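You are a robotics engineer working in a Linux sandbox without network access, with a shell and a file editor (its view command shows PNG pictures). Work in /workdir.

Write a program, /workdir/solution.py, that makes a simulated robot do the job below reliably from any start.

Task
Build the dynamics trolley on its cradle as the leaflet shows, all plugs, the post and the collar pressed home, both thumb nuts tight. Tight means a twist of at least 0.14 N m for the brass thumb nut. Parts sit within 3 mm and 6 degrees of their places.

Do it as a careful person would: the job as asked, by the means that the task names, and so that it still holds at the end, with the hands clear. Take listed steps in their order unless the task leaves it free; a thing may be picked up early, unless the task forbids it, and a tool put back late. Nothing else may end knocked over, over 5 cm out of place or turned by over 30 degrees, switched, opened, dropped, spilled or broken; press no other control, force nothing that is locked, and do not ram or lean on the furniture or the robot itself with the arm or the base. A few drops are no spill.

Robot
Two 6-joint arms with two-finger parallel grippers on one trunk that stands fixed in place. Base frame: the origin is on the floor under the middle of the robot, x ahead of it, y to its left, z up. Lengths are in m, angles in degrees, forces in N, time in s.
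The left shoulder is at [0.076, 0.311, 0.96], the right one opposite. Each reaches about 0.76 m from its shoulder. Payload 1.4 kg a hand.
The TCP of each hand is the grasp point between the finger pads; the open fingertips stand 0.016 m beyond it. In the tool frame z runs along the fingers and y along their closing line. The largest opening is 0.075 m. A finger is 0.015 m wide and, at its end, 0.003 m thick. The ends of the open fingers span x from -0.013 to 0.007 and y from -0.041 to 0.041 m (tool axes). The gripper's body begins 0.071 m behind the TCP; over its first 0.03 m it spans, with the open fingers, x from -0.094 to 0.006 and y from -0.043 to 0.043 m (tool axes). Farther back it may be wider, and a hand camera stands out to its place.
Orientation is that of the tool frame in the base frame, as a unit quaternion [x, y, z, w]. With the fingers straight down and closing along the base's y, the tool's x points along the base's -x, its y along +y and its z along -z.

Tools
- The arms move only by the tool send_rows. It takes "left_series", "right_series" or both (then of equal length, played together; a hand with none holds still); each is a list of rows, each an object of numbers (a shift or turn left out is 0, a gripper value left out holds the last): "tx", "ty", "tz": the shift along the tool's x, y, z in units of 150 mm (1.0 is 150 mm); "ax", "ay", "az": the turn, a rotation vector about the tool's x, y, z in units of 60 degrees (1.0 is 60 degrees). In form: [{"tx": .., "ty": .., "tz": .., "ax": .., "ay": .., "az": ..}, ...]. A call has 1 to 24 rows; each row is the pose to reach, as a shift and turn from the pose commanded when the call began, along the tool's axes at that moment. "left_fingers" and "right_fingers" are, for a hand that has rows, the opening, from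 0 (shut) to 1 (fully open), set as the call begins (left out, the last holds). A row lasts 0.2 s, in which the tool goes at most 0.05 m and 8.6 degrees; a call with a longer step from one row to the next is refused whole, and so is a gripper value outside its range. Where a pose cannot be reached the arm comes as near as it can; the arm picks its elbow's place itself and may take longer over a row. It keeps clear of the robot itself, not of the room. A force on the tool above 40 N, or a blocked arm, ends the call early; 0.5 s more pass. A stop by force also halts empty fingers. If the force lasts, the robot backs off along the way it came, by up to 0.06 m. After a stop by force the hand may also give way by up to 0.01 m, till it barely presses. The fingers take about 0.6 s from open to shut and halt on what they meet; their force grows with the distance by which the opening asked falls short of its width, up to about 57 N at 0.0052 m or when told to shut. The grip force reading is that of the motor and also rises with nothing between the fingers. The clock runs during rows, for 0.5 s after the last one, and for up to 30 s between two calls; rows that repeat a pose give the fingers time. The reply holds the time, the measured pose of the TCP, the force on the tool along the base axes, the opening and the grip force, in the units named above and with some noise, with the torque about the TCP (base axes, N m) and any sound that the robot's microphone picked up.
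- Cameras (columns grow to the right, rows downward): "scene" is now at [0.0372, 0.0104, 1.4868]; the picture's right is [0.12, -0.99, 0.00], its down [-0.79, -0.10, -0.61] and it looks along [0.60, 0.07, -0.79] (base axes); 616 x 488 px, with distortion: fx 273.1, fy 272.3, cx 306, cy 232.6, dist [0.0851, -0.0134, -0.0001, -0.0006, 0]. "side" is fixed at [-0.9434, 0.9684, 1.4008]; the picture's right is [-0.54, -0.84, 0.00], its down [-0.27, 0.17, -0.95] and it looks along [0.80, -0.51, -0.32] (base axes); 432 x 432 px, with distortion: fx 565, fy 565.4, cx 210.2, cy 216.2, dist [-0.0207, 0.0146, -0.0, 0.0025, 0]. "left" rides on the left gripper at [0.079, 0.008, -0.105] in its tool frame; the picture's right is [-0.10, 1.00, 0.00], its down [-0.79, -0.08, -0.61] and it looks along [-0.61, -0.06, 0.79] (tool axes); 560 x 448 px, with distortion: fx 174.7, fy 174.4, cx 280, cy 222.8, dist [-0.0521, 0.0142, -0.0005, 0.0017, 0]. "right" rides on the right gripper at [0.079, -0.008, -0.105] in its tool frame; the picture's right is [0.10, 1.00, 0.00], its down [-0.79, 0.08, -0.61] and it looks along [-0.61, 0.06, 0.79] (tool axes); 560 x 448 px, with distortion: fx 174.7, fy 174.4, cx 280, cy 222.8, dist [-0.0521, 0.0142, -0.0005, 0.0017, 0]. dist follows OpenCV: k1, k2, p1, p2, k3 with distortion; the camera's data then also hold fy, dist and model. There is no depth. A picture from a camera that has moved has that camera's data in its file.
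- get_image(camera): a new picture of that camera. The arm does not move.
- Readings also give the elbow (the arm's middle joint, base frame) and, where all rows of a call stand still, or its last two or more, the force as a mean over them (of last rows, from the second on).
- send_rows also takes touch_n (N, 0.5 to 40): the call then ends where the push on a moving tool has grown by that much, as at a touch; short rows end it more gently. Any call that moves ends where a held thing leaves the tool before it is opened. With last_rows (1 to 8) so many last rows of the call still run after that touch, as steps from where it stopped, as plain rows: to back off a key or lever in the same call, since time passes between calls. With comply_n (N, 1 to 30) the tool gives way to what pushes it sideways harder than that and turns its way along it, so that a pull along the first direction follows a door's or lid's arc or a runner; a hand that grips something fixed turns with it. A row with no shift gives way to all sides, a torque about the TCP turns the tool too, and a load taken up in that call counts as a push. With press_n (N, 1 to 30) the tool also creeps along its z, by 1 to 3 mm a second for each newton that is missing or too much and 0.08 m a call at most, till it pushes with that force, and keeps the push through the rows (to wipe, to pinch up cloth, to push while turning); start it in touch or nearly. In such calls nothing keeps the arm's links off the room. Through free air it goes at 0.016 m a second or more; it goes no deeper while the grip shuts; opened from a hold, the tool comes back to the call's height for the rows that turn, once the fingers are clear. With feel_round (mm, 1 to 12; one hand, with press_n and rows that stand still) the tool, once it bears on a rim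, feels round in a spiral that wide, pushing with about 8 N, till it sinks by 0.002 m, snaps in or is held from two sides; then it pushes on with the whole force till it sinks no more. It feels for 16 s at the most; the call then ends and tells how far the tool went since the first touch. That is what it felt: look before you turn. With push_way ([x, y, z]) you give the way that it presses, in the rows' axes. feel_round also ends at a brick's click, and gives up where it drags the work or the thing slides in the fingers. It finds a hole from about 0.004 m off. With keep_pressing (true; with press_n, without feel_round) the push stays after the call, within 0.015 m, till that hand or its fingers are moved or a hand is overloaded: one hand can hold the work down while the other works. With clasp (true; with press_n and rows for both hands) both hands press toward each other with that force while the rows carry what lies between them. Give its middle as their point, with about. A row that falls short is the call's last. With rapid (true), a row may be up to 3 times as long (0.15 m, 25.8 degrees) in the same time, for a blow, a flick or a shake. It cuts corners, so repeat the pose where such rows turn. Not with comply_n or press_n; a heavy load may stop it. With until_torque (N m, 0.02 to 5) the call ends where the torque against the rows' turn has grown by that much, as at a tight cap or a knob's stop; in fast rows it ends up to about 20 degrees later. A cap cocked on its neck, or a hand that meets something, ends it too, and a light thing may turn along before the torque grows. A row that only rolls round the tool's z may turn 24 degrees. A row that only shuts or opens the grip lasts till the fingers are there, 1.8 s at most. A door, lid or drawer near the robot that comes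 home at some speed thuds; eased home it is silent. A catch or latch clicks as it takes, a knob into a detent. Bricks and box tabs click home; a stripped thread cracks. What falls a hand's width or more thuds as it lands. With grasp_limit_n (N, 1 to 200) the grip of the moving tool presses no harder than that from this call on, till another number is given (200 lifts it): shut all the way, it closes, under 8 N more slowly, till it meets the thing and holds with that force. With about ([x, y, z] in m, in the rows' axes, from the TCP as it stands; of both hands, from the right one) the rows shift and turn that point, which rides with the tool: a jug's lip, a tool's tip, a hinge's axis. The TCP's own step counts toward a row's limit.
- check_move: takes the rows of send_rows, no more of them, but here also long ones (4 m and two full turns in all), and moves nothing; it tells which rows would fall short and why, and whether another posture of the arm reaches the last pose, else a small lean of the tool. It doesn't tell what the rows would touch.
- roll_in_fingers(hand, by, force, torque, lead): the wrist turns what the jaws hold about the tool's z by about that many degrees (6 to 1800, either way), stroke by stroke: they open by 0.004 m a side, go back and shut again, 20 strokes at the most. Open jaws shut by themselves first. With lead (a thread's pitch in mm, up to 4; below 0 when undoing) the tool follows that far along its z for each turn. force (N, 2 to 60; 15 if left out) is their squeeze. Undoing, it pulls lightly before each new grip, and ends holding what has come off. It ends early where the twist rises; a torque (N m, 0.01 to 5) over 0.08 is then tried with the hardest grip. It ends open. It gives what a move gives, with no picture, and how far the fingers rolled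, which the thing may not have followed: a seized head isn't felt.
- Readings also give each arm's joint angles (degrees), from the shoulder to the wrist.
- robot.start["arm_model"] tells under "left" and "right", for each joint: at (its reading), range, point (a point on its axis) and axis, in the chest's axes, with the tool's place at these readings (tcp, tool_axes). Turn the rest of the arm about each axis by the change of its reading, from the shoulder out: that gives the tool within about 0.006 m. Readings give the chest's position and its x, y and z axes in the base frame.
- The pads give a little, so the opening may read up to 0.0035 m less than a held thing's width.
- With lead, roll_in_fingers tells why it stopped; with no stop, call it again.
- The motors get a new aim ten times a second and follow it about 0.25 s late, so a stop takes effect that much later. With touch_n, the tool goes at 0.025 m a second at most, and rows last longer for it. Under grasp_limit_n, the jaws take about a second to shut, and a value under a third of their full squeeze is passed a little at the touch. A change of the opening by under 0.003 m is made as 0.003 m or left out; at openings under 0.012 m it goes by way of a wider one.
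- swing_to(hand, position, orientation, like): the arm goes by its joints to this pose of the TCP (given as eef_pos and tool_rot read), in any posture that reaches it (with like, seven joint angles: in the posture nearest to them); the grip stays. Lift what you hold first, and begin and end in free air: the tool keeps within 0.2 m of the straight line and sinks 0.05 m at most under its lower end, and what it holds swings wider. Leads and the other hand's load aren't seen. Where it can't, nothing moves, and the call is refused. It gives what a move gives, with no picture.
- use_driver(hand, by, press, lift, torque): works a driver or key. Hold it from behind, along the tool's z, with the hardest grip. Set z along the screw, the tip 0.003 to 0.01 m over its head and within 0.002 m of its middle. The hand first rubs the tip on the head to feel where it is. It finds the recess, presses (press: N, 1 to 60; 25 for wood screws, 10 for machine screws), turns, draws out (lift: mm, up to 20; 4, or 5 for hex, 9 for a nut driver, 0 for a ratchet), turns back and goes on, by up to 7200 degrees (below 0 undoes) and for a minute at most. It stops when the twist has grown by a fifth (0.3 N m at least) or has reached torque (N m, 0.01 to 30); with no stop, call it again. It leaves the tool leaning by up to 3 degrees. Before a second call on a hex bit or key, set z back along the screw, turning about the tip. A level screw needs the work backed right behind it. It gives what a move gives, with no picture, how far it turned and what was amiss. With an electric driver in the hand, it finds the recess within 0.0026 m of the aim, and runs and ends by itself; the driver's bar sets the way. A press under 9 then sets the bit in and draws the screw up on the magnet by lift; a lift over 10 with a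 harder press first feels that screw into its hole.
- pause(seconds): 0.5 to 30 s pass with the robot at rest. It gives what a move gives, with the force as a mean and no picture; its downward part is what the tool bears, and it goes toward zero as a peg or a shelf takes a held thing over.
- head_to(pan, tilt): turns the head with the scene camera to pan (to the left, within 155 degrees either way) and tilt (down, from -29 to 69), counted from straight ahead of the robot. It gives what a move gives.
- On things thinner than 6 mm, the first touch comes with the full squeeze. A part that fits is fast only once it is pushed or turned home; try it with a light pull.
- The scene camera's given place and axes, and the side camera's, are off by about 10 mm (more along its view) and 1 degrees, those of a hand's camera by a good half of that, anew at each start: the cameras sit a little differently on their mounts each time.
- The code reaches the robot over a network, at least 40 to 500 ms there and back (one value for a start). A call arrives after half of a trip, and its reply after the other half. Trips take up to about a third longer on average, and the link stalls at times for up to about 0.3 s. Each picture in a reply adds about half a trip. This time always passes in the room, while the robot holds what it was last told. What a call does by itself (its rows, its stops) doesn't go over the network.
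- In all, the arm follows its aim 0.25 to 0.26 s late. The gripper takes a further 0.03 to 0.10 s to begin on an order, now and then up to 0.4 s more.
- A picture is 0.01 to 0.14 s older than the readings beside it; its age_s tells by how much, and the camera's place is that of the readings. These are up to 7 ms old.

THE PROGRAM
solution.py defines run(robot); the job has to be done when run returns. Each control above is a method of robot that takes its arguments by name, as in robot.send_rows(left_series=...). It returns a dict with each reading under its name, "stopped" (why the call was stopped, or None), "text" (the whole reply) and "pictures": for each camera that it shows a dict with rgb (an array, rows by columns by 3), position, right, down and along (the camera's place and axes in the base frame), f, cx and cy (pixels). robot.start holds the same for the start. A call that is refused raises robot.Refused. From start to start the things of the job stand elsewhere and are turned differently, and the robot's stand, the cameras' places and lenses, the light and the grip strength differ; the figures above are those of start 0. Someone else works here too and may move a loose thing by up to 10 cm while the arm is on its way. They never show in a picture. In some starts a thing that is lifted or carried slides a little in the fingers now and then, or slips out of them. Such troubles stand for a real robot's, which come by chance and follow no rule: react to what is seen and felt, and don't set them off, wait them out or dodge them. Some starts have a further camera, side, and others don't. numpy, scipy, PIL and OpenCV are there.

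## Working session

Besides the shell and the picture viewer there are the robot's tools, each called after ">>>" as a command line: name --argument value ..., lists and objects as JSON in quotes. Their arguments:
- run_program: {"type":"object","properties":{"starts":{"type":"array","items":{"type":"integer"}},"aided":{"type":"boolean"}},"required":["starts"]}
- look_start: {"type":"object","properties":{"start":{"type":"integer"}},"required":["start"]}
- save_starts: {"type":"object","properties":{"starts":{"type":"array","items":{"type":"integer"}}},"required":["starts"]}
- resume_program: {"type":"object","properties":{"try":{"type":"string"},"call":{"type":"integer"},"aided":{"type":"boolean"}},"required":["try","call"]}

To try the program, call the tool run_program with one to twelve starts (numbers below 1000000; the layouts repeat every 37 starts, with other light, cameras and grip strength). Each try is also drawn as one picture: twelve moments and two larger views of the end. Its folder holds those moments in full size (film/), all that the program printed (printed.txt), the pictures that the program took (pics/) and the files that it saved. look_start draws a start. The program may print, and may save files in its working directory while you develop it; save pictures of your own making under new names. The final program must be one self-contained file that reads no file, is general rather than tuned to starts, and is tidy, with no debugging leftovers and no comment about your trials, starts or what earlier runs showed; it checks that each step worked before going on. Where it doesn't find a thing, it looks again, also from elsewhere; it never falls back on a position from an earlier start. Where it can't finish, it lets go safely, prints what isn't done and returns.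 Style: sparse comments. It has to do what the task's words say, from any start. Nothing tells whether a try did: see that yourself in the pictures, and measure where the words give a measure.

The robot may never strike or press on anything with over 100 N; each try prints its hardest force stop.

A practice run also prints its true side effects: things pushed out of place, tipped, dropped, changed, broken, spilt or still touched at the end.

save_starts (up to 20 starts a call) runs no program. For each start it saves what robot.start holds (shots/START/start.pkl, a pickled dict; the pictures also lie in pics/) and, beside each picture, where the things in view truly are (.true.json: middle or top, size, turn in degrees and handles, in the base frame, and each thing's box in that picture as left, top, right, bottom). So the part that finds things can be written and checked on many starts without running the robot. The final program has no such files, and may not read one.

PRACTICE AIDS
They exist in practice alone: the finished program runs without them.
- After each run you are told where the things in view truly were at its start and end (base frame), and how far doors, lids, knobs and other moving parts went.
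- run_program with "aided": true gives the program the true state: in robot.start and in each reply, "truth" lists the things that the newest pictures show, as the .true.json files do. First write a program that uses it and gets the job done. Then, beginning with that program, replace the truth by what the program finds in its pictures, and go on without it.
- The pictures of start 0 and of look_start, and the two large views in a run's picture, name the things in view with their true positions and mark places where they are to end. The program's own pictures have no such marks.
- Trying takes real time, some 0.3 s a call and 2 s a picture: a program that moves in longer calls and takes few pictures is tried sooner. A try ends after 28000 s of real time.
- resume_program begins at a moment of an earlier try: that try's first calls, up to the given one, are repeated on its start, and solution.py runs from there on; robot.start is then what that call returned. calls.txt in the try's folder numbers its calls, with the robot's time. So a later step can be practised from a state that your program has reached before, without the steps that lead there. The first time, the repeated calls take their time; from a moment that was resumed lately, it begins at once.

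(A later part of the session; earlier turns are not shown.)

```bash
cd /workdir && wc -l src/*.py dev/*.py && cat src/a_geom.py
```

```text
  206 src/a_geom.py
  148 src/b_models.py
  132 src/c_view.py
   64 src/d_chain.py
  172 src/e_belief.py
   94 src/f_hand.py
  234 src/g_cell.py
  213 src/h_find.py
  180 src/i_plan.py
   58 dev/ba.py
   53 dev/ba2.py
   37 dev/ex.py
   51 dev/lib.py
   49 dev/models.py
    1 dev/models_over.py
   10 dev/plot.py
   18 dev/show.py
    9 dev/truth.py
 1729 total
"""Builds the dynamics trolley. Lengths are in mm, poses are 4 x 4 matrices."""
import collections
import functools
import heapq
import itertools

import cv2
import numpy as np
from scipy.spatial import ConvexHull
from scipy.spatial.transform import Rotation

EX, EY, EZ = np.eye(3)
HANDS = ('left', 'right')


def at(x=0.0, y=0.0, z=0.0):
    T = np.eye(4)
    T[:3, 3] = x, y, z
    return T


def step(d):
    """The pose for a shift d[:3] and a rotation vector d[3:]."""
    T = at(*d[:3])
    T[:3, :3] = cv2.Rodrigues(np.array(d[3:], float))[0]
    return T


def rotvec(R):
    w = np.array([R[2, 1] - R[1, 2], R[0, 2] - R[2, 0], R[1, 0] - R[0, 1]]) / 2
    s, c = np.linalg.norm(w), (R[0, 0] + R[1, 1] + R[2, 2] - 1) / 2
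    if s > 1e-6:
        return w * np.arctan2(s, c) / s
    return w if c > 0 else Rotation.from_matrix(R[:3, :3]).as_rotvec()


def unstep(T):
    return np.r_[T[:3, 3], rotvec(T)]


def turn(axis, degrees):
    return step(np.r_[0, 0, 0, np.asarray(axis) * np.radians(degrees)])


def inv(T):
    out = T.copy()
    out[..., :3, :3] = np.swapaxes(T[..., :3, :3], -1, -2)
    out[..., :3, 3:] = -out[..., :3, :3] @ T[..., :3, 3:]
    return out


def apply(T, points):
    if T.ndim == 2:
        return np.asarray(points) @ T[:3, :3].T + T[:3, 3]
    return points @ np.swapaxes(T[..., :3, :3], -1, -2) + T[..., None, :3, 3]


def blend(A, B, share):
    return A @ step(unstep(inv(A) @ B) * share)


def angle(A, B):
    return np.degrees(np.linalg.norm(rotvec(A[:3, :3].T @ B[:3, :3])))


def norm(v):
    return np.linalg.norm(v, axis=-1)


def unit(v):
    return v / np.maximum(norm(v)[..., None], 1e-12)


def skew(v):
    return np.array([[0, -v[2], v[1]], [v[2], 0, -v[0]], [-v[1], v[0], 0]])


def twist_map(T):
    """Maps a small step in the frame T to a twist about the world's origin."""
    R = T[:3, :3]
    return np.block([[R, skew(T[:3, 3]) @ R], [np.zeros((3, 3)), R]])


class Solid:
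    """A convex piece of one colour. Colour None hides what lies behind it."""

    def __init__(self, corners, colour, drawn=True, hard=True):
        self.corners = np.array(corners, float)
        self.colour = colour
        self.drawn = drawn and colour is not None
        self.hard = hard
        self.hull = ConvexHull(self.corners)
        eq = self.hull.equations
        self.planes = eq[np.unique(eq.round(5) + 0.0, axis=0, return_index=True)[1]]

    def edges(self):
        """Corner pairs with the normals of the two faces that meet there."""
        hull = self.hull
        for a, (simplex, others) in enumerate(zip(hull.simplices, hull.neighbors)):
            for k, b in enumerate(others):
                n, m = hull.equations[a, :3], hull.equations[b, :3]
                if a < b and n @ m < 0.9999:
                    yield simplex[k - 1], simplex[k - 2], n, m


def box(x, y, z, colour, **kw):
    """Each extent is a pair of bounds or a half width."""
    spans = [(-s, s) if np.isscalar(s) else s for s in (x, y, z)]
    return Solid(list(itertools.product(*spans)), colour, **kw)


def rod(axis, centre, span, radius, colour, tip=None, **kw):
    """A cylinder or cone along axis 0, 1 or 2; centre gives the two other coordinates."""
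    a = np.linspace(0, 2 * np.pi, 32 if radius > 8 else 20, endpoint=False)
    ring = np.c_[np.cos(a), np.sin(a)]
    ends = zip(span, (radius, radius if tip is None else tip))
    return Solid(np.vstack([np.insert(ring * r + centre, axis, h, 1) for h, r in ends]), colour, **kw)


def hole(x, y, z, radius, colour):
    return rod(2, (x, y), (z - 0.1, z + 0.05), radius, colour, hard=False)


class Shape:
    def __init__(self, *solids):
        self.solids = solids
        self.corners = np.vstack([s.corners for s in solids])
        self.low = np.array([s.corners.min(0) for s in solids])
        self.high = np.array([s.corners.max(0) for s in solids])
        self.centres = (self.low + self.high) / 2
        self.radii = norm(self.high - self.low) / 2
        self.centre = (self.low.min(0) + self.high.max(0)) / 2
        self.radius = norm(self.corners - self.centre).max()
        self.colours = np.array([s.colour or (-1, -1, -1) for s in solids], float)
        rows, first = [], 0
        for k, s in enumerate(solids):
            for i, j, n, m in s.edges() if s.drawn else ():
                length = norm(s.corners[j] - s.corners[i])
                count = int(length / 0.9) + 1
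                t = (np.arange(count) + 0.5) / count
                rows.append(np.c_[t, np.tile(np.r_[first + i, first + j, k, length / count, n, m], (count, 1))])
            first += len(s.corners)
        rows = np.vstack(rows) if rows else np.zeros((0, 11))
        self.share, self.ends, self.owner = rows[:, :1], rows[:, 1:3].astype(int), rows[:, 3].astype(int)
        self.length, self.faces = rows[:, 4], rows[:, 5:].reshape(-1, 2, 3)
        a, b = self.corners[self.ends.T]
        self.points, self.tangents = a + (b - a) * self.share, unit(b - a)
        self._skins = {}

    def skin(self, spacing):
        """Points on the surface, for clearance checks."""
        if spacing not in self._skins:
            hard = [s for s in self.solids if s.hard]
            points = [s.corners for s in hard]
            for tri in np.vstack([s.corners[s.hull.simplices] for s in hard]):
                n = int(norm(tri - np.roll(tri, 1, 0)).max() / spacing) + 1
                points.append(np.array([(i, j, n - i - j) for i in range(n + 1) for j in range(n + 1 - i)]) / n @ tri)
            points = np.vstack(points)
            self._skins[spacing] = points[np.unique(np.round(points / spacing) + 0.0, axis=0, return_index=True)[1]]
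        return self._skins[spacing]

    def distance(self, points, limit):
        """Lower bounds of the points' distances to the shape, at most limit; negative inside."""
        out = np.full(points.shape[:-1], float(limit))
        near = ((points > self.low.min(0) - limit) & (points < self.high.max(0) + limit)).all(-1)
        if near.any():
            points, best = points[near], out[near]
            for k in np.flatnonzero((self.low - limit < points.max(0)).all(1) & (self.high + limit > points.min(0)).all(1)):
                solid = self.solids[k]
                gap = np.maximum(self.low[k] - points, points - self.high[k])
                close = np.flatnonzero(np.maximum(np.maximum(gap[:, 0], gap[:, 1]), gap[:, 2]) < best)
                if solid.hard and len(close):
                    inner = (solid.planes[:, :3] @ points[close].T + solid.planes[:, 3:]).max(0)
                    inner = np.where(inner > 0, np.maximum(inner, norm(np.maximum(gap[close], 0))), inner)
                    best[close] = np.minimum(best[close], inner)
            out[near] = best
        return out


def cast(origin, rays, bodies):
    """For each ray the first hit among (shape, pose) pairs: body, solid and colour."""
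    depth = np.full(len(rays), np.inf)
    body, solid = np.full((2, len(rays)), -1)
    colour = np.full((len(rays), 3), -1.0)
    for b, (shape, T) in enumerate(bodies):
        o = (origin - T[:3, 3]) @ T[:3, :3]
        c = shape.centre - o
        chosen = np.arange(len(rays))
        if c @ c > shape.radius ** 2:
            chosen = np.flatnonzero(rays @ (T[:3, :3] @ c) > np.sqrt(c @ c - shape.radius ** 2))
            if not len(chosen):
                continue
        d = rays[chosen] @ T[:3, :3]
        c = shape.centres - o
        reach = (c * c).sum(1) - shape.radii ** 2
        near = c @ d.T > np.where(reach > 0, np.sqrt(np.abs(reach)), -np.inf)[:, None]
        for k in np.flatnonzero(near.any(1)):
            planes = shape.solids[k].planes
            rate = planes[:, :3] @ d[near[k]].T
            t = -(planes[:, :3] @ o + planes[:, 3])[:, None] / np.where(rate == 0, 1e-12, rate)
            enter = np.where(rate < 0, t, -np.inf).max(0)
            i = chosen[near[k]]
            hit = (enter > 0) & (enter < np.where(rate < 0, np.inf, t).min(0)) & (enter < depth[i])
            i = i[hit]
            depth[i], body[i], solid[i], colour[i] = enter[hit], b, k, shape.colours[k]
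    return body, solid, colour
```

```bash
cd /workdir && cat src/b_models.py
```

```text
GREY, WOOD, PLATE, BROWN = (150, 150, 138), (175, 132, 86), (70, 69, 70), (112, 70, 38)
BLUE, WHITE, RED, GREEN = (40, 72, 132), (212, 208, 202), (165, 38, 35), (40, 110, 55)
YELLOW, BRASS, BLACK, IRON = (195, 145, 25), (150, 116, 40), (40, 39, 41), (66, 65, 70)
STEEL, ALLOY, FINGER = (160, 157, 155), (150, 148, 152), (68, 67, 67)
BOTH = (-1, 1)


def pins(*places):
    return [rod(2, p, span, 2, (215, 213, 215), tip) for p in places for span, tip in (((-7, 0), 2), ((-7, -10), 0.7))]


def cradle_shape():
    solids = [box(147.7, 58.5, (0, 15.5), PLATE), box(130, 24.6, (15.5, 35.1), BROWN)]
    for s in BOTH:
        solids.append(box((s * 130.5, s * 138.7), 14.6, (15.5, 39.2), BROWN))
        solids += [box((s * 37.5, s * 52.6), (t * 29.5, t * 36.5), (15.5, 39.2), BROWN) for t in BOTH]
    return Shape(*solids)


def chassis_shape():
    solids = [box(130, 29, (35.1, 38.8), BLUE)]
    for s, end, shade in ((-1, WHITE, (85, 82, 76)), (1, RED, (75, 12, 12))):
        solids += [box((s * 110, s * 130), 29, (38.8, 50.7), end), box(84.6, (s * 24.1, s * 29), (38.8, 50.7), BLUE),
                   rod(2, (s * 52, 0), (38.8, 65), 8, BLUE), rod(2, (s * 52, 0), (65, 82.7), 3, STEEL),
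                   box((s * 31, s * 33.3), 17.8, (38.8, 47), BLUE, drawn=False)]
        for t in BOTH:
            x, wall = s * 88 + t * 12.5, (t * 24.1, t * 29)
            solids += [box((x - 7.2, x + 7.2), 8.6, (38.8, 49.2), BLUE), hole(x, 0, 49.2, 2.7, (12, 22, 50)),
                       hole(s * 120, t * 9, 50.7, 2.7, shade), box((s * 91.4, s * 110), wall, (38.8, 50.7), BLUE),
                       box((s * 84.6, s * 91.4), wall, (38.8, 42.8), (185, 182, 176)),
                       box((s * 13, s * 31), (t * 15.6, t * 17.8), (38.8, 47), BLUE, drawn=False)]
    return Shape(*solids)


@functools.lru_cache(64)
def hand_shape(hand, opening):
    """The gripper in its tool frame, with its camera and wrist."""
    levels = [(16, 5.8, -4.7, -0.25, 2.4), (6, 6.2, -15.6, -0.05, 3.9), (-4, 5, -23.7, 0.2, 6.5),
              (-16, 6.5, -35.4, 1.1, 8.6), (-30, 6, -47, 1.7, 15), (-50, 6.5, -80, 2, 28)]
    side = 7.8 if hand == 'left' else -7.8
    solids = [box((-94, 7), 44, (-102, -57), None), rod(2, (-44, 0), (-205, -102), 33, None),
              box((-12, 74), (side - 5, side + 5), (-120, -109), None),
              box((73, 100), (side - 13, side + 13), (-129, -106), None)]
    for s in BOTH:
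        rings = [[(x, s * (opening / 2 + y), z) for x, y in ((front, face), (front, out), (back, face), (back, 0.4 * face + 0.6 * out))]
                 for z, front, back, face, out in levels]
        solids += [Solid(rings[k] + rings[k + 1], FINGER, drawn=k < 4) for k in range(5)]
        solids.append(box((-92, 7), (s * (opening / 2 + 2), s * (opening / 2 + 29)), (-70, -50), None))
    return Shape(*solids)


@functools.lru_cache(None)
def hand_skin(hand, fine):
    """Points on the shut gripper, and the side to which each goes as it opens."""
    shape = hand_shape(hand, 20)
    frame, fingers = Shape(*shape.solids[:4]), Shape(*shape.solids[4:])
    if fine:
        tips, rest = fingers.skin(2.5), fingers.skin(6)
        points = [frame.skin(11), tips[tips[:, 2] > -6], rest[rest[:, 2] <= -6]]
    else:
        corners = np.unique(fingers.corners, axis=0)
        points = [Shape(shape.solids[0], shape.solids[3]).corners, corners[np.isin(corners[:, 2], (16, 6, -16, -50))]]
    side = np.r_[np.zeros(len(points[0])), np.sign(np.vstack(points[1:])[:, 1])][:, None] * EY
    return np.vstack(points) - 10 * side, side


def hand_points(hand, opening, fine=True):
    points, side = hand_skin(hand, fine)
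    return points + side * np.asarray(opening)[..., None, None] / 2


class Kind:
    """A sort of part. holds: (pose, half sizes, axes along which the fingers may close).

    turns: how many turns about z leave it unchanged. travel: from first touch to seated.
    """

    def __init__(self, solids, holds, turns, travel, pressed=False, squeeze=200, flips=False):
        self.shape = Shape(*solids)
        self.holds, self.travel, self.pressed, self.squeeze = holds, travel, pressed, squeeze
        self.round, self.flips = turns > 2, flips
        self.same = np.array([turn(EZ, 360 * k / turns) @ turn(EX, 180 * f) for f in range(1 + flips) for k in range(turns)])
        self.colour = solids[0].colour
        self.grips = None


def disc(radius, height, bore, colour, shade, travel, pressed=False):
    solids = [rod(2, (0, 0), (0, height), radius, colour), hole(0, 0, height, bore, shade)]
    return Kind(solids, [(at(z=height / 2), (0, radius, height / 2), 'y')], 24, travel, pressed)


def make_kinds():
    plug = pins((0, -9), (0, 9))
    block = [(at(0, y, 8.8), (8.7, 7.7, 8.8), 'x') for y in (-8, 8)] + [(at(z=8.8), (8.7, 15.7, 8.8), 'xy')]
    wheels = [rod(2, (0, 0), (-36.5, 36.5), 2.4, (135, 130, 128))]
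    for s in BOTH:
        wheels += [rod(2, (0, 0), (s * 36.5, s * 43.8), 23, BLACK), rod(2, (0, 0), (s * 36.4, s * 43.9), 19.8, (190, 183, 172)),
                   rod(2, (0, 0), (s * 31, s * 36.5), 5, (180, 173, 162), drawn=False)]
    deck = [box(105, 27, (0, 6.2), ALLOY), rod(2, (0, 0), (6.2, 13.8), 12.8, BLACK), hole(0, 0, 13.8, 4, (12, 12, 12)),
            box((-100, -80), 20, (6.2, 11), GREEN)]
    for s in BOTH:
        deck += [hole(s * 52, 0, 6.2, 3.3, (60, 55, 52)), hole(-90, s * 9, 11, 2.5, (18, 50, 25))]
    boss = [(turn(EZ, yaw) @ at(z=10), (12.8, 0, 3.8), 'x') for yaw in range(-60, 61, 15)]
    ring = rod(2, (-14, 0), (7.9, 10.1), 8, None)
    return {
        'wheel set': Kind(wheels, [(at(z=16.5), (0, 2.4, 8), 'y'), (at(z=40.1), (0, 23, 3.6), 'y'),
                                   (at(15, 0, 40.1), (7, 10, 3.7), 'z')], 24, 8, flips=True),
        'ballast': Kind([box(30, 15, (0, 20), IRON)], [(at(z=10), (30, 15, 10), 'xy')], 2, 8),
        'keeper': Kind([box(19.8, 8.6, (0, 14), YELLOW)] + pins((-12.5, 0), (12.5, 0)),
                       [(at(z=7), (19.8, 8.6, 7), 'xyz'), (at(11, 0, 7), (8.8, 8.6, 7), 'y')], 2, 10, True),
        'tow eye': Kind([box(8.7, 15.7, (0, 17.6), WHITE), ring] + plug, block, 1, 10, True),
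        'buffer': Kind([box(8.7, 15.7, (0, 17.6), RED), rod(0, (0, 9), (8.7, 18), 3.8, STEEL),
                        rod(0, (0, 9), (18, 27.3), 7.8, BLACK)] + plug, block, 1, 10, True),
        'deck': Kind(deck, [(at(z=3.1), (15, 27, 3.1), 'y'), *boss], 1, 17.7),
        'nut': disc(11, 14, 3.4, BRASS, (45, 30, 10), 11.5),
        'post': Kind([rod(2, (0, 0), (0, 46), 5.6, (128, 124, 122)), rod(2, (0, 0), (-13, 0), 3.8, STEEL)],
                     [(at(z=30), (0, 5.6, 15), 'y')], 24, 13, True),
        'brass mass': disc(24, 7, 6.5, BRASS, (110, 85, 55), 46),
        'red mass': disc(24, 11, 6.5, RED, (80, 25, 20), 32),
        'clip': Kind([box(9.6, 13.8, (0, 15.4), GREEN), box(14.8, 7, (12, 31.8), GREEN)] + plug,
                     [(at(z=23), (14.8, 7, 8.8), 'xy'), (at(z=7.5), (9.6, 13.8, 7.5), 'xy')], 2, 10, True),
        'collar': disc(12, 14, 6.4, (52, 51, 54), (20, 18, 17), 21, True),
        'card': Kind([box(45, 1, (0, 25.8), BLACK)] + [box((s * 20.2, s * 45), 1, (25.8, 55), BLACK) for s in BOTH],
                     [(at(32.6, 0, 42), (12.4, 1, 13), 'xy'), (at(z=19), (18, 1, 6.8), 'y')], 2, 16),
    }


ON_ITS_WHEELS = turn(EX, 90)
BOARD = box(125, 140, (0, 22), WOOD)
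BOARDS = [
    ([box((s * 60, s * 85), (76, 124), (22, 32), WOOD, drawn=False) for s in BOTH]
     + [hole(83 + s * 12.5, y, 22, 3.3, (55, 38, 20)) for s in BOTH for y in (-105, -45)],
     [('deck', at(0, 100, 32)), ('ballast', at(-60, 35, 22)), ('wheel set', at(-76, -75, 45) @ ON_ITS_WHEELS),
      ('wheel set', at(2, -75, 45) @ ON_ITS_WHEELS), ('keeper', at(83, -45, 22)), ('keeper', at(83, -105, 22))]),
    ([box(30, (110 + s * 1.5, 110 + s * 9), (22, 34), (160, 120, 78)) for s in BOTH],
     [('card', at(0, 110, 22)), ('clip', at(-85, 45, 22)), ('tow eye', at(-5, 45, 22)), ('buffer', at(65, 45, 22)),
      ('brass mass', at(-80, -25, 32)), ('brass mass', at(0, -25, 32)), ('red mass', at(80, -25, 32)),
      ('nut', at(-85, -100, 22)), ('nut', at(-20, -100, 22)), ('collar', at(35, -100, 22)), ('post', at(85, -100, 22))]),
]
# The leaflet's steps: the part, what carries it, and its place there.
STEPS = [
    ('wheel set', 'chassis', at(88, 0, 45.2) @ ON_ITS_WHEELS), ('wheel set', 'chassis', at(-88, 0, 45.2) @ ON_ITS_WHEELS),
    ('ballast', 'chassis', at(0, 0, 38.8)), ('keeper', 'chassis', at(88, 0, 49.2)), ('keeper', 'chassis', at(-88, 0, 49.2)),
    ('tow eye', 'chassis', at(-120, 0, 50.7)), ('buffer', 'chassis', at(120, 0, 50.7)), ('deck', 'chassis', at(0, 0, 65)),
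    ('nut', 'chassis', at(-52, 0, 71.2)), ('nut', 'chassis', at(52, 0, 71.2)), ('post', 'deck', at(0, 0, 13.8)),
    ('brass mass', 'deck', at(0, 0, 13.8)), ('brass mass', 'deck', at(0, 0, 20.8)), ('red mass', 'deck', at(0, 0, 27.8)),
    ('clip', 'deck', at(-90, 0, 11)), ('collar', 'deck', at(0, 0, 38.8)), ('card', 'clip', at(0, 0, 15.4)),
]
```

```bash
cd /workdir && cat src/c_view.py src/d_chain.py src/e_belief.py
```

```text
def tone(rgb):
    """Log brightness and two log colour ratios; their differences ignore exposure and tint."""
    log = np.log(rgb + np.float32(14))
    return log @ np.array([[0.2, 0.9, -0.45], [0.25, -0.9, -0.45], [0.1, 0, 0.9]], np.float32)


def likeness(tones, colour):
    return np.exp(-0.5 * (((tones - tone(np.array(colour))) / (0.25, 0.16, 0.22)) ** 2).sum(-1))


def lookup(image, uv):
    flat = np.asarray(uv, np.float32).reshape(-1, 2)
    padded = np.zeros((len(flat) // 512 * 512 + 512, 2), np.float32)
    padded[:len(flat)] = flat
    out = cv2.remap(image, padded.reshape(-1, 512, 2), None, cv2.INTER_LINEAR, borderMode=cv2.BORDER_REPLICATE)
    return out.reshape(len(padded), -1)[:len(flat)].reshape(uv.shape[:-1] + (-1,))


class Picture:
    def __init__(self, data):
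        self.rgb = np.asarray(data['rgb'], np.float32)
        self.f = np.array([data['f'], data.get('fy', data['f'])])
        self.middle = np.array([data['cx'], data['cy']])
        self.dist = np.array(data.get('dist', np.zeros(5)), float)
        self.size = np.array(self.rgb.shape[1::-1])
        self.stated = at(*np.array(data['position']) * 1000)
        self.stated[:3, :3] = Rotation.from_matrix(np.c_[data['right'], data['down'], data['along']]).as_matrix()
        self._tones = {}

    def tones(self, blur):
        if blur not in self._tones:
            self._tones[blur] = tone(cv2.GaussianBlur(self.rgb, (0, 0), blur))
        return self._tones[blur]

    def project(self, points):
        """Pixels of points in the camera's frame."""
        z = np.maximum(points[..., 2], 1e-3)
        x, y = np.clip(points[..., 0] / z, -3, 3), np.clip(points[..., 1] / z, -3, 3)
        k1, k2, p1, p2, k3 = self.dist
        r2 = x * x + y * y
        s = np.minimum(r2, 5.0 if self.f[0] < 200 else 2.6)
        gain = 1 + s * (k1 + s * (k2 + s * k3))
        u = x * gain + 2 * p1 * x * y + p2 * (r2 + 2 * x * x)
        v = y * gain + 2 * p2 * x * y + p1 * (r2 + 2 * y * y)
        return np.stack([u, v], -1) * self.f + self.middle

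    def rays(self, uv):
        K = np.array([[self.f[0], 0, self.middle[0]], [0, self.f[1], self.middle[1]], [0, 0, 1]])
        xy = cv2.undistortPoints(np.asarray(uv, float).reshape(-1, 1, 2), K, self.dist)[:, 0]
        return unit(np.c_[xy, np.ones(len(xy))])

    def slopes(self, camera, points):
        """Pixels of world points, and their change with a shift of the points."""
        local = apply(inv(camera), points)
        uv = self.project(local)
        return uv, np.stack([self.project(local + 0.01 * e) - uv for e in camera[:3, :3]], -1) * 100

    def inside(self, uv, margin=3):
        return ((uv > margin) & (uv < self.size - 1 - margin)).all(-1)


class Outline:
    """The visible colour edges of some of the bodies, as a camera should show them."""

    def __init__(self, picture, camera, bodies, wanted, spacing=2.0, width=1.6):
        eye, back = camera[:3, 3], inv(camera)
        parts = []
        for b in wanted:
            shape, T = bodies[b]
            sight = shape.points - apply(inv(T), eye)
            facing = np.einsum('nkj,nj->nk', shape.faces, sight) < 0
            k = np.flatnonzero(facing[:, 0] != facing[:, 1])
            local = apply(back @ T, shape.points[k])
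            seen = (local[:, 2] > 15) & picture.inside(picture.project(local))
            k, local = k[seen], local[seen]
            ahead = picture.project(local + 0.01 * shape.tangents[k] @ (back @ T)[:3, :3].T)
            run = np.cumsum(norm(ahead - picture.project(local)) * 100 * shape.length[k]) / spacing
            k = k[np.diff(np.floor(run), prepend=0) > 0]
            out = unit(np.cross(shape.tangents[k], sight[k]))
            out *= np.sign((out * shape.faces[k].sum(1)).sum(1))[:, None]
            R = T[:3, :3].T
            parts.append((np.full(len(k), b), k, shape.owner[k], apply(T, shape.points[k]), shape.tangents[k] @ R, out @ R))
        body, index, owner, points, tangents, out = map(np.concatenate, zip(*parts))
        uv, slope = picture.slopes(camera, points)
        along = unit(np.einsum('nij,nj->ni', slope, tangents))
        normal = np.c_[-along[:, 1], along[:, 0]]
        rate = np.einsum('ni,nij,nj->n', normal, slope, out)
        normal *= np.sign(rate)[:, None]
        offsets = np.array([-width, -0.4, 0.4, width])[:, None, None] / np.maximum(np.abs(rate), 0.05)[:, None]
        hit, solid, colour = cast(eye, unit(points + offsets * out - eye).reshape(-1, 3), bodies)
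        hit, solid, colour = hit.reshape(4, -1), solid.reshape(4, -1), colour.reshape(4, -1, 3)
        inner, outer = 0.4 * colour[0] + 0.6 * colour[1], 0.6 * colour[2] + 0.4 * colour[3]
        keep = (hit[1] == body) & (solid[1] == owner) & (colour[:, :, 0] >= 0).all(0)
        keep &= norm(tone(np.abs(colour[2])) - tone(np.abs(colour[1]))) > 0.12
        self.picture = picture
        self.body, self.index, self.points = body[keep], index[keep], points[keep]
        self.uv, self.slope, self.normal = uv[keep], slope[keep], normal[keep]
        self.inner, self.outer, self.behind = inner[keep], outer[keep], hit[2][keep]
        self.contrast = tone(self.outer) - tone(self.inner)

    def motion(self):
        """How each edge point's pixel follows a twist of its body about the world's origin."""
        return np.concatenate([self.slope, np.cross(self.points[:, None], self.slope)], 2)

    def match(self, uv=None, blur=0.7, reach=1.5, pick=slice(None)):
        """Per edge point, from 1 where the picture has the expected contrast down to -1."""
        uv = self.uv[pick] if uv is None else uv
        tones, shift, wanted = self.picture.tones(blur), self.normal[pick] * reach, self.contrast[pick]
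        found = lookup(tones, uv + shift) - lookup(tones, uv - shift)
        wanted = wanted.astype(np.float32)
        agree = np.einsum('...i,...i->...', found, wanted)
        return 2 * agree / (np.einsum('...i,...i->...', found, found) + (wanted ** 2).sum(-1) + 0.004)

    def measure(self, uv, reach):
        """How far each edge lies from uv along its normal, in pixels, and a weight for that."""
        s = np.arange(-reach - 1.0, reach + 1.01, 0.5)
        side = np.c_[self.normal[:, 1], -self.normal[:, 0]][:, None] * 0.7
        line = uv[:, None] + s[:, None] * self.normal[:, None]
        rgb = sum(lookup(self.picture.rgb, line + k * side) for k in (-1, 0, 1)) / 3
        change = self.outer - self.inner
        grey = unit(self.outer + self.inner)
        way = change - 0.6 * grey * (change * grey).sum(1, keepdims=True)
        profile = np.einsum('nsc,nc->ns', rgb, way / (way * change).sum(1, keepdims=True))
        rise = profile[:, 2:] - profile[:, :-2]
        mid = rise[:, 1:-1]
        peak = (mid >= rise[:, :-2]) & (mid >= rise[:, 2:])
        k = np.argmax(peak * np.minimum(mid, 0.6) * np.exp(-0.5 * (s[2:-2] / reach) ** 2), 1)
        n = np.arange(len(k))
        a, b, c = rise[n, k], rise[n, k + 1], rise[n, k + 2]
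        offset = s[k + 2] + 0.25 * np.clip((a - c) / np.minimum(a - 2 * b + c, -1e-6), -1, 1)
        weight = peak[n, k] * np.clip(b / 0.2, 0, 1) * np.clip(b * norm(change) / 14, 0, 1)
        return offset, weight * np.clip(self.match(uv + offset[:, None] * self.normal) * 2, 0, 1)
class Chain:
    """The kinematics of one arm."""

    STRAIGHT = np.radians([0, 0, 90, 0, 90, 0])

    def __init__(self, model, chest):
        self.used = norm(np.array(model['axis'])) > 0.5
        self.limits = np.radians(model['range'])[self.used]
        self.zero = np.radians(model['at'])[self.used]
        self.points = (np.array(model['point'])[self.used] + chest) * 1000
        self.axes = unit(np.array(model['axis'])[self.used])
        self.tool = at(*(np.array(model['tcp']) + chest) * 1000)
        self.tool[:3, :3] = Rotation.from_matrix(np.transpose(model['tool_axes'])).as_matrix()
        self.tool, self.points, self.axes = self.frames(self.STRAIGHT)
        self.zero = self.STRAIGHT
        self.signs = np.sign((self.axes * [EZ, -EY, -EY, -EY, EZ, EX]).sum(1))
        self.wrist = np.r_[self.points[4, :2], self.points[5, 2]]

    def frames(self, q):
        """The tool's pose, and a point on each joint's axis with its direction."""
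        R, t = np.eye(3), np.zeros(3)
        points, axes = np.empty((2, 6, 3))
        for j, (point, axis) in enumerate(zip(self.points, self.axes)):
            points[j], axes[j] = R @ point + t, R @ axis
            R = R @ cv2.Rodrigues(axis * (q[j] - self.zero[j]))[0]
            t = points[j] - R @ point
        T = at(*t)
        T[:3, :3] = R
        return T @ self.tool, points, axes

    def pose(self, q):
        return self.frames(q)[0]

    def jacobian(self, q, point=np.zeros(3)):
        """Shift of a point that rides with the tool, and the tool's turn, for each joint."""
        _, points, axes = self.frames(q)
        return np.vstack([np.cross(axes, point - points).T, axes.T])

    def solve(self, T):
        """Joint angles for one or many poses; NaN where the arm is too short."""
        D = T @ inv(self.tool)
        ahead, side = D[..., :3, 0], D[..., :3, 1]
        wrist = D[..., :3, :3] @ self.wrist + D[..., :3, 3]
        flat = (wrist - self.points[0])[..., :2] @ [1, 1j]
        yaw = np.angle(flat)
        aim = ahead[..., :2] @ [1, 1j] * np.exp(-1j * yaw)
        pitch = np.arctan2(ahead[..., 2], aim.real)
        shoulder, elbow, hand, end = np.vstack([self.points[1:4], self.wrist])[:, ::2] @ [1, 1j]
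        upper, fore = elbow - shoulder, hand - elbow
        goal = self.points[0, 0] + np.abs(flat) + 1j * wrist[..., 2] - shoulder - (end - hand) * np.exp(1j * pitch)
        cosine = (np.abs(goal) ** 2 - abs(upper) ** 2 - abs(fore) ** 2) / (2 * abs(upper * fore))
        bend = -np.arccos(np.where(np.abs(cosine) <= 1, cosine, np.nan)) - np.angle(fore / upper)
        with np.errstate(invalid='ignore'):
            lift = np.angle(goal / (upper + fore * np.exp(1j * bend)))
        up = np.stack([-np.sin(pitch) * np.cos(yaw), -np.sin(pitch) * np.sin(yaw), np.cos(pitch)], -1)
        roll = np.arctan2((side * up).sum(-1), (side * np.cross(up, ahead)).sum(-1))
        angles = np.stack([yaw, lift, bend, pitch - lift - bend, np.arcsin(np.clip(aim.imag, -1, 1)), roll], -1)
        return self.STRAIGHT + ((angles + np.pi) % (2 * np.pi) - np.pi) * self.signs

    def room(self, q):
        """Degrees left to the nearest joint limit or awkward posture."""
        low = np.maximum(self.limits[:, 0], np.radians([-100, -60, 22, -90, 15, -180]))
        high = np.minimum(self.limits[:, 1], np.radians([100, 110, 160, 90, 165, 180]))
        return np.nan_to_num(np.degrees(np.minimum(q - low, high - q).min(-1)), nan=-99.0)
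def spread(shift, degrees):
    """Standard deviations of a pose, from a number or three for its shift and for its turn."""
    return np.r_[np.ones(3) * shift, np.ones(3) * np.radians(degrees)]


class Belief:
    """One Kalman filter over all poses and over the errors of the arms and cameras."""

    def __init__(self):
        self.cover = np.zeros((0, 0))
        self.owners = []
        self.random = np.random.default_rng(0)

    def enrol(self, owner, sigma):
        n = len(self.cover)
        self.cover = np.pad(self.cover, (0, len(sigma)))
        self.cover[n:, n:] = np.diag(np.square(sigma))
        self.owners.append(owner)
        return slice(n, n + len(sigma))

    def nudge(self, change):
        for owner in self.owners:
            owner.nudge(change[owner.slot])

    def save(self):
        return self.cover.copy(), [(owner.parent, owner.local.copy()) for owner in self.owners]

    def restore(self, saved):
        self.cover = saved[0].copy()
        for owner, (parent, local) in zip(self.owners, saved[1]):
            owner.parent, owner.local = parent, local.copy()

    def between(self, body, other):
        """How the body's pose relative to the other follows the filter's state, in the body's frame."""
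        return twist_map(inv(body.pose)) @ (body.twists() - other.twists())

    def doubt(self, body, other):
        A = self.between(body, other)
        return A @ self.cover @ A.T

    def learn(self, A, gap, sigma):
        gain = np.linalg.solve(A @ self.cover @ A.T + np.diag(np.square(sigma)), A @ self.cover).T
        self.nudge(gain @ gap)
        self.cover -= gain @ A @ self.cover
        self.cover = (self.cover + self.cover.T) / 2

    def search(self, picture, camera, bodies, group, anchor):
        """Tries many poses of the group within its doubt; returns the best as a step in the anchor's frame."""
        scene = [(b.shape, b.pose) for b in bodies]
        wanted = [bodies.index(b) for b in group]
        frame, view, doubt = anchor.pose, camera.pose, self.doubt(anchor, camera)
        best, cloud, prior = np.eye(4), 1.7 * doubt, np.linalg.pinv(doubt, 1e-12)
        for blur, count in ((2.5, 3000), (1.6, 1500), (1.0, 900), (0.7, 500)):
            move = frame @ best @ inv(frame)
            for k in wanted:
                scene[k] = bodies[k].shape, move @ bodies[k].pose
            outline = Outline(picture, view, scene, wanted, 2.0, 1.6)
            if len(outline.uv) < 10:
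                break
            pick = self.random.permutation(len(outline.uv))[:200]
            steps = self.random.multivariate_normal(np.zeros(6), cloud, count, check_valid='ignore')
            steps[0] = 0
            shifts = np.einsum('nij,kj->kni', outline.motion()[pick] @ twist_map(frame @ best), steps)
            if blur > 1 and np.median(norm(shifts)) < 1.2 * blur:
                continue
            total = steps + unstep(best)
            score = outline.match(outline.uv[pick] + shifts, blur, 1.2 * blur + 0.7, pick).mean(1)
            top = np.argsort(0.002 * ((total @ prior) * total).sum(1) - score)[:25]
            best, cloud = best @ step(steps[top[0]]), np.cov(steps[top].T) + 0.02 * cloud
        return unstep(best)

    def fit(self, picture, camera, bodies, group):
        """Matches a group that moves as one to the picture; returns how well each body shows."""
        saved, anchor, n = self.save(), group[0], len(self.cover)
        wanted = [bodies.index(b) for b in group]

        def trace():
            return Outline(picture, camera.pose, [(b.shape, b.pose) for b in bodies], wanted)

        outline, total = trace(), np.zeros(n)
        if len(outline.uv) < 10:
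            return {}
        A = self.between(anchor, camera)
        motion = outline.motion() @ twist_map(anchor.pose) @ A
        if np.median(((motion @ self.cover) * motion).sum((1, 2))) > 1.0:
            found = self.search(picture, camera, bodies, group, anchor)
            total = self.cover @ A.T @ np.linalg.solve(A @ self.cover @ A.T + 1e-12 * np.eye(6), found)
            self.nudge(total)
            outline = trace()
        for reach in (3, 2, 2):
            if len(outline.uv) < 10:
                self.restore(saved)
                return {}
            offset, weight = outline.measure(outline.uv, reach)
            across = np.einsum('ni,nij->nj', outline.normal, outline.motion())
            members = [(outline.body == k, bodies[k].twists() - camera.twists()) for k in wanted if k in outline.body]
            change = np.zeros(n)
            for _ in range(4):
                H, g = np.zeros((n, n)), np.zeros(n)
                for own, twists in members:
                    J, r = across[own], offset[own]
                    w = weight[own] / (1 + ((r - J @ (twists @ change)) / (reach / 3)) ** 2)
                    w /= 0.3 ** 2 * (1 + w.sum() / 60)
                    # Blur may swell or shrink a whole outline, so its size says little.
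                    swell = J.T @ w / (w.sum() + 0.25 ** -2)
                    H += twists.T @ (J.T @ (J * w[:, None]) - np.outer(swell, J.T @ w)) @ twists
                    g += twists.T @ (J.T @ (w * r) - swell * (w @ r))
                after = np.linalg.solve(np.eye(n) + self.cover @ H, self.cover)
                change = after @ (g + H @ total) - total
            self.nudge(change)
            total += change
            outline = trace()
            if norm(change @ np.swapaxes(motion, 1, 2)).max() < 0.4:
                break
        match = outline.match() if len(outline.uv) else np.zeros(0)
        if len(match) < 10 or match.mean() < 0.22:
            self.restore(saved)
            return {b: 0.0 for b in group}
        self.cover = (after + after.T) / 2
        return {bodies[k]: match[outline.body == k].mean() for k in wanted if (outline.body == k).sum() >= 8}

    def see(self, picture, camera, bodies, wanted):
        """Learns from one picture, group by group, the large and well known things first."""
        todo, scores = list(wanted), {}
        while todo:
            anchor = todo[0]
            slack = [np.diag(self.doubt(b, anchor)) @ np.repeat([1, b.shape.radius ** 2], 3) for b in todo]
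            group = [b for b, s in zip(todo, slack) if s < 2.0 ** 2]
            scores.update(self.fit(picture, camera, bodies, group))
            todo = [b for b in todo if b not in group]
        return scores


class Body:
    """A rigid thing, placed relative to its parent."""

    def __init__(self, belief, name, shape, parent, local, sigma):
        self.belief, self.name, self.shape, self.parent, self.local = belief, name, shape, parent, local.copy()
        self.slot = belief.enrol(self, sigma)

    @property
    def pose(self):
        return self.local if self.parent is None else self.parent.pose @ self.local

    def nudge(self, change):
        self.local = self.local @ step(change)

    def twists(self):
        out = np.zeros((6, len(self.belief.cover))) if self.parent is None else self.parent.twists()
        out[:, self.slot] = twist_map(self.pose)
        return out

    def attach(self, parent):
        """Gives the body a new parent and leaves it where it is."""
        F = np.eye(len(self.belief.cover))
        F[self.slot] = self.belief.between(self, parent)
        self.belief.cover = F @ self.belief.cover @ F.T
        self.parent, self.local = parent, inv(parent.pose) @ self.pose

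    def loosen(self, sigma, frame=None):
        """Adds doubt, given about the body's middle along the axes of a frame (the world's if None)."""
        axes = at(*apply(self.pose, self.shape.centre) if self.shape else self.pose[:3, 3])
        if frame is not None:
            axes[:3, :3] = frame[:3, :3]
        G = twist_map(inv(self.pose) @ axes) * sigma
        self.belief.cover[self.slot, self.slot] += G @ G.T

    def put(self, parent, local, sigma):
        """Forgets what was known and starts again from this place."""
        self.parent, self.local = parent, local.copy()
        self.belief.cover[self.slot] = self.belief.cover[:, self.slot] = 0
        self.loosen(sigma)
```

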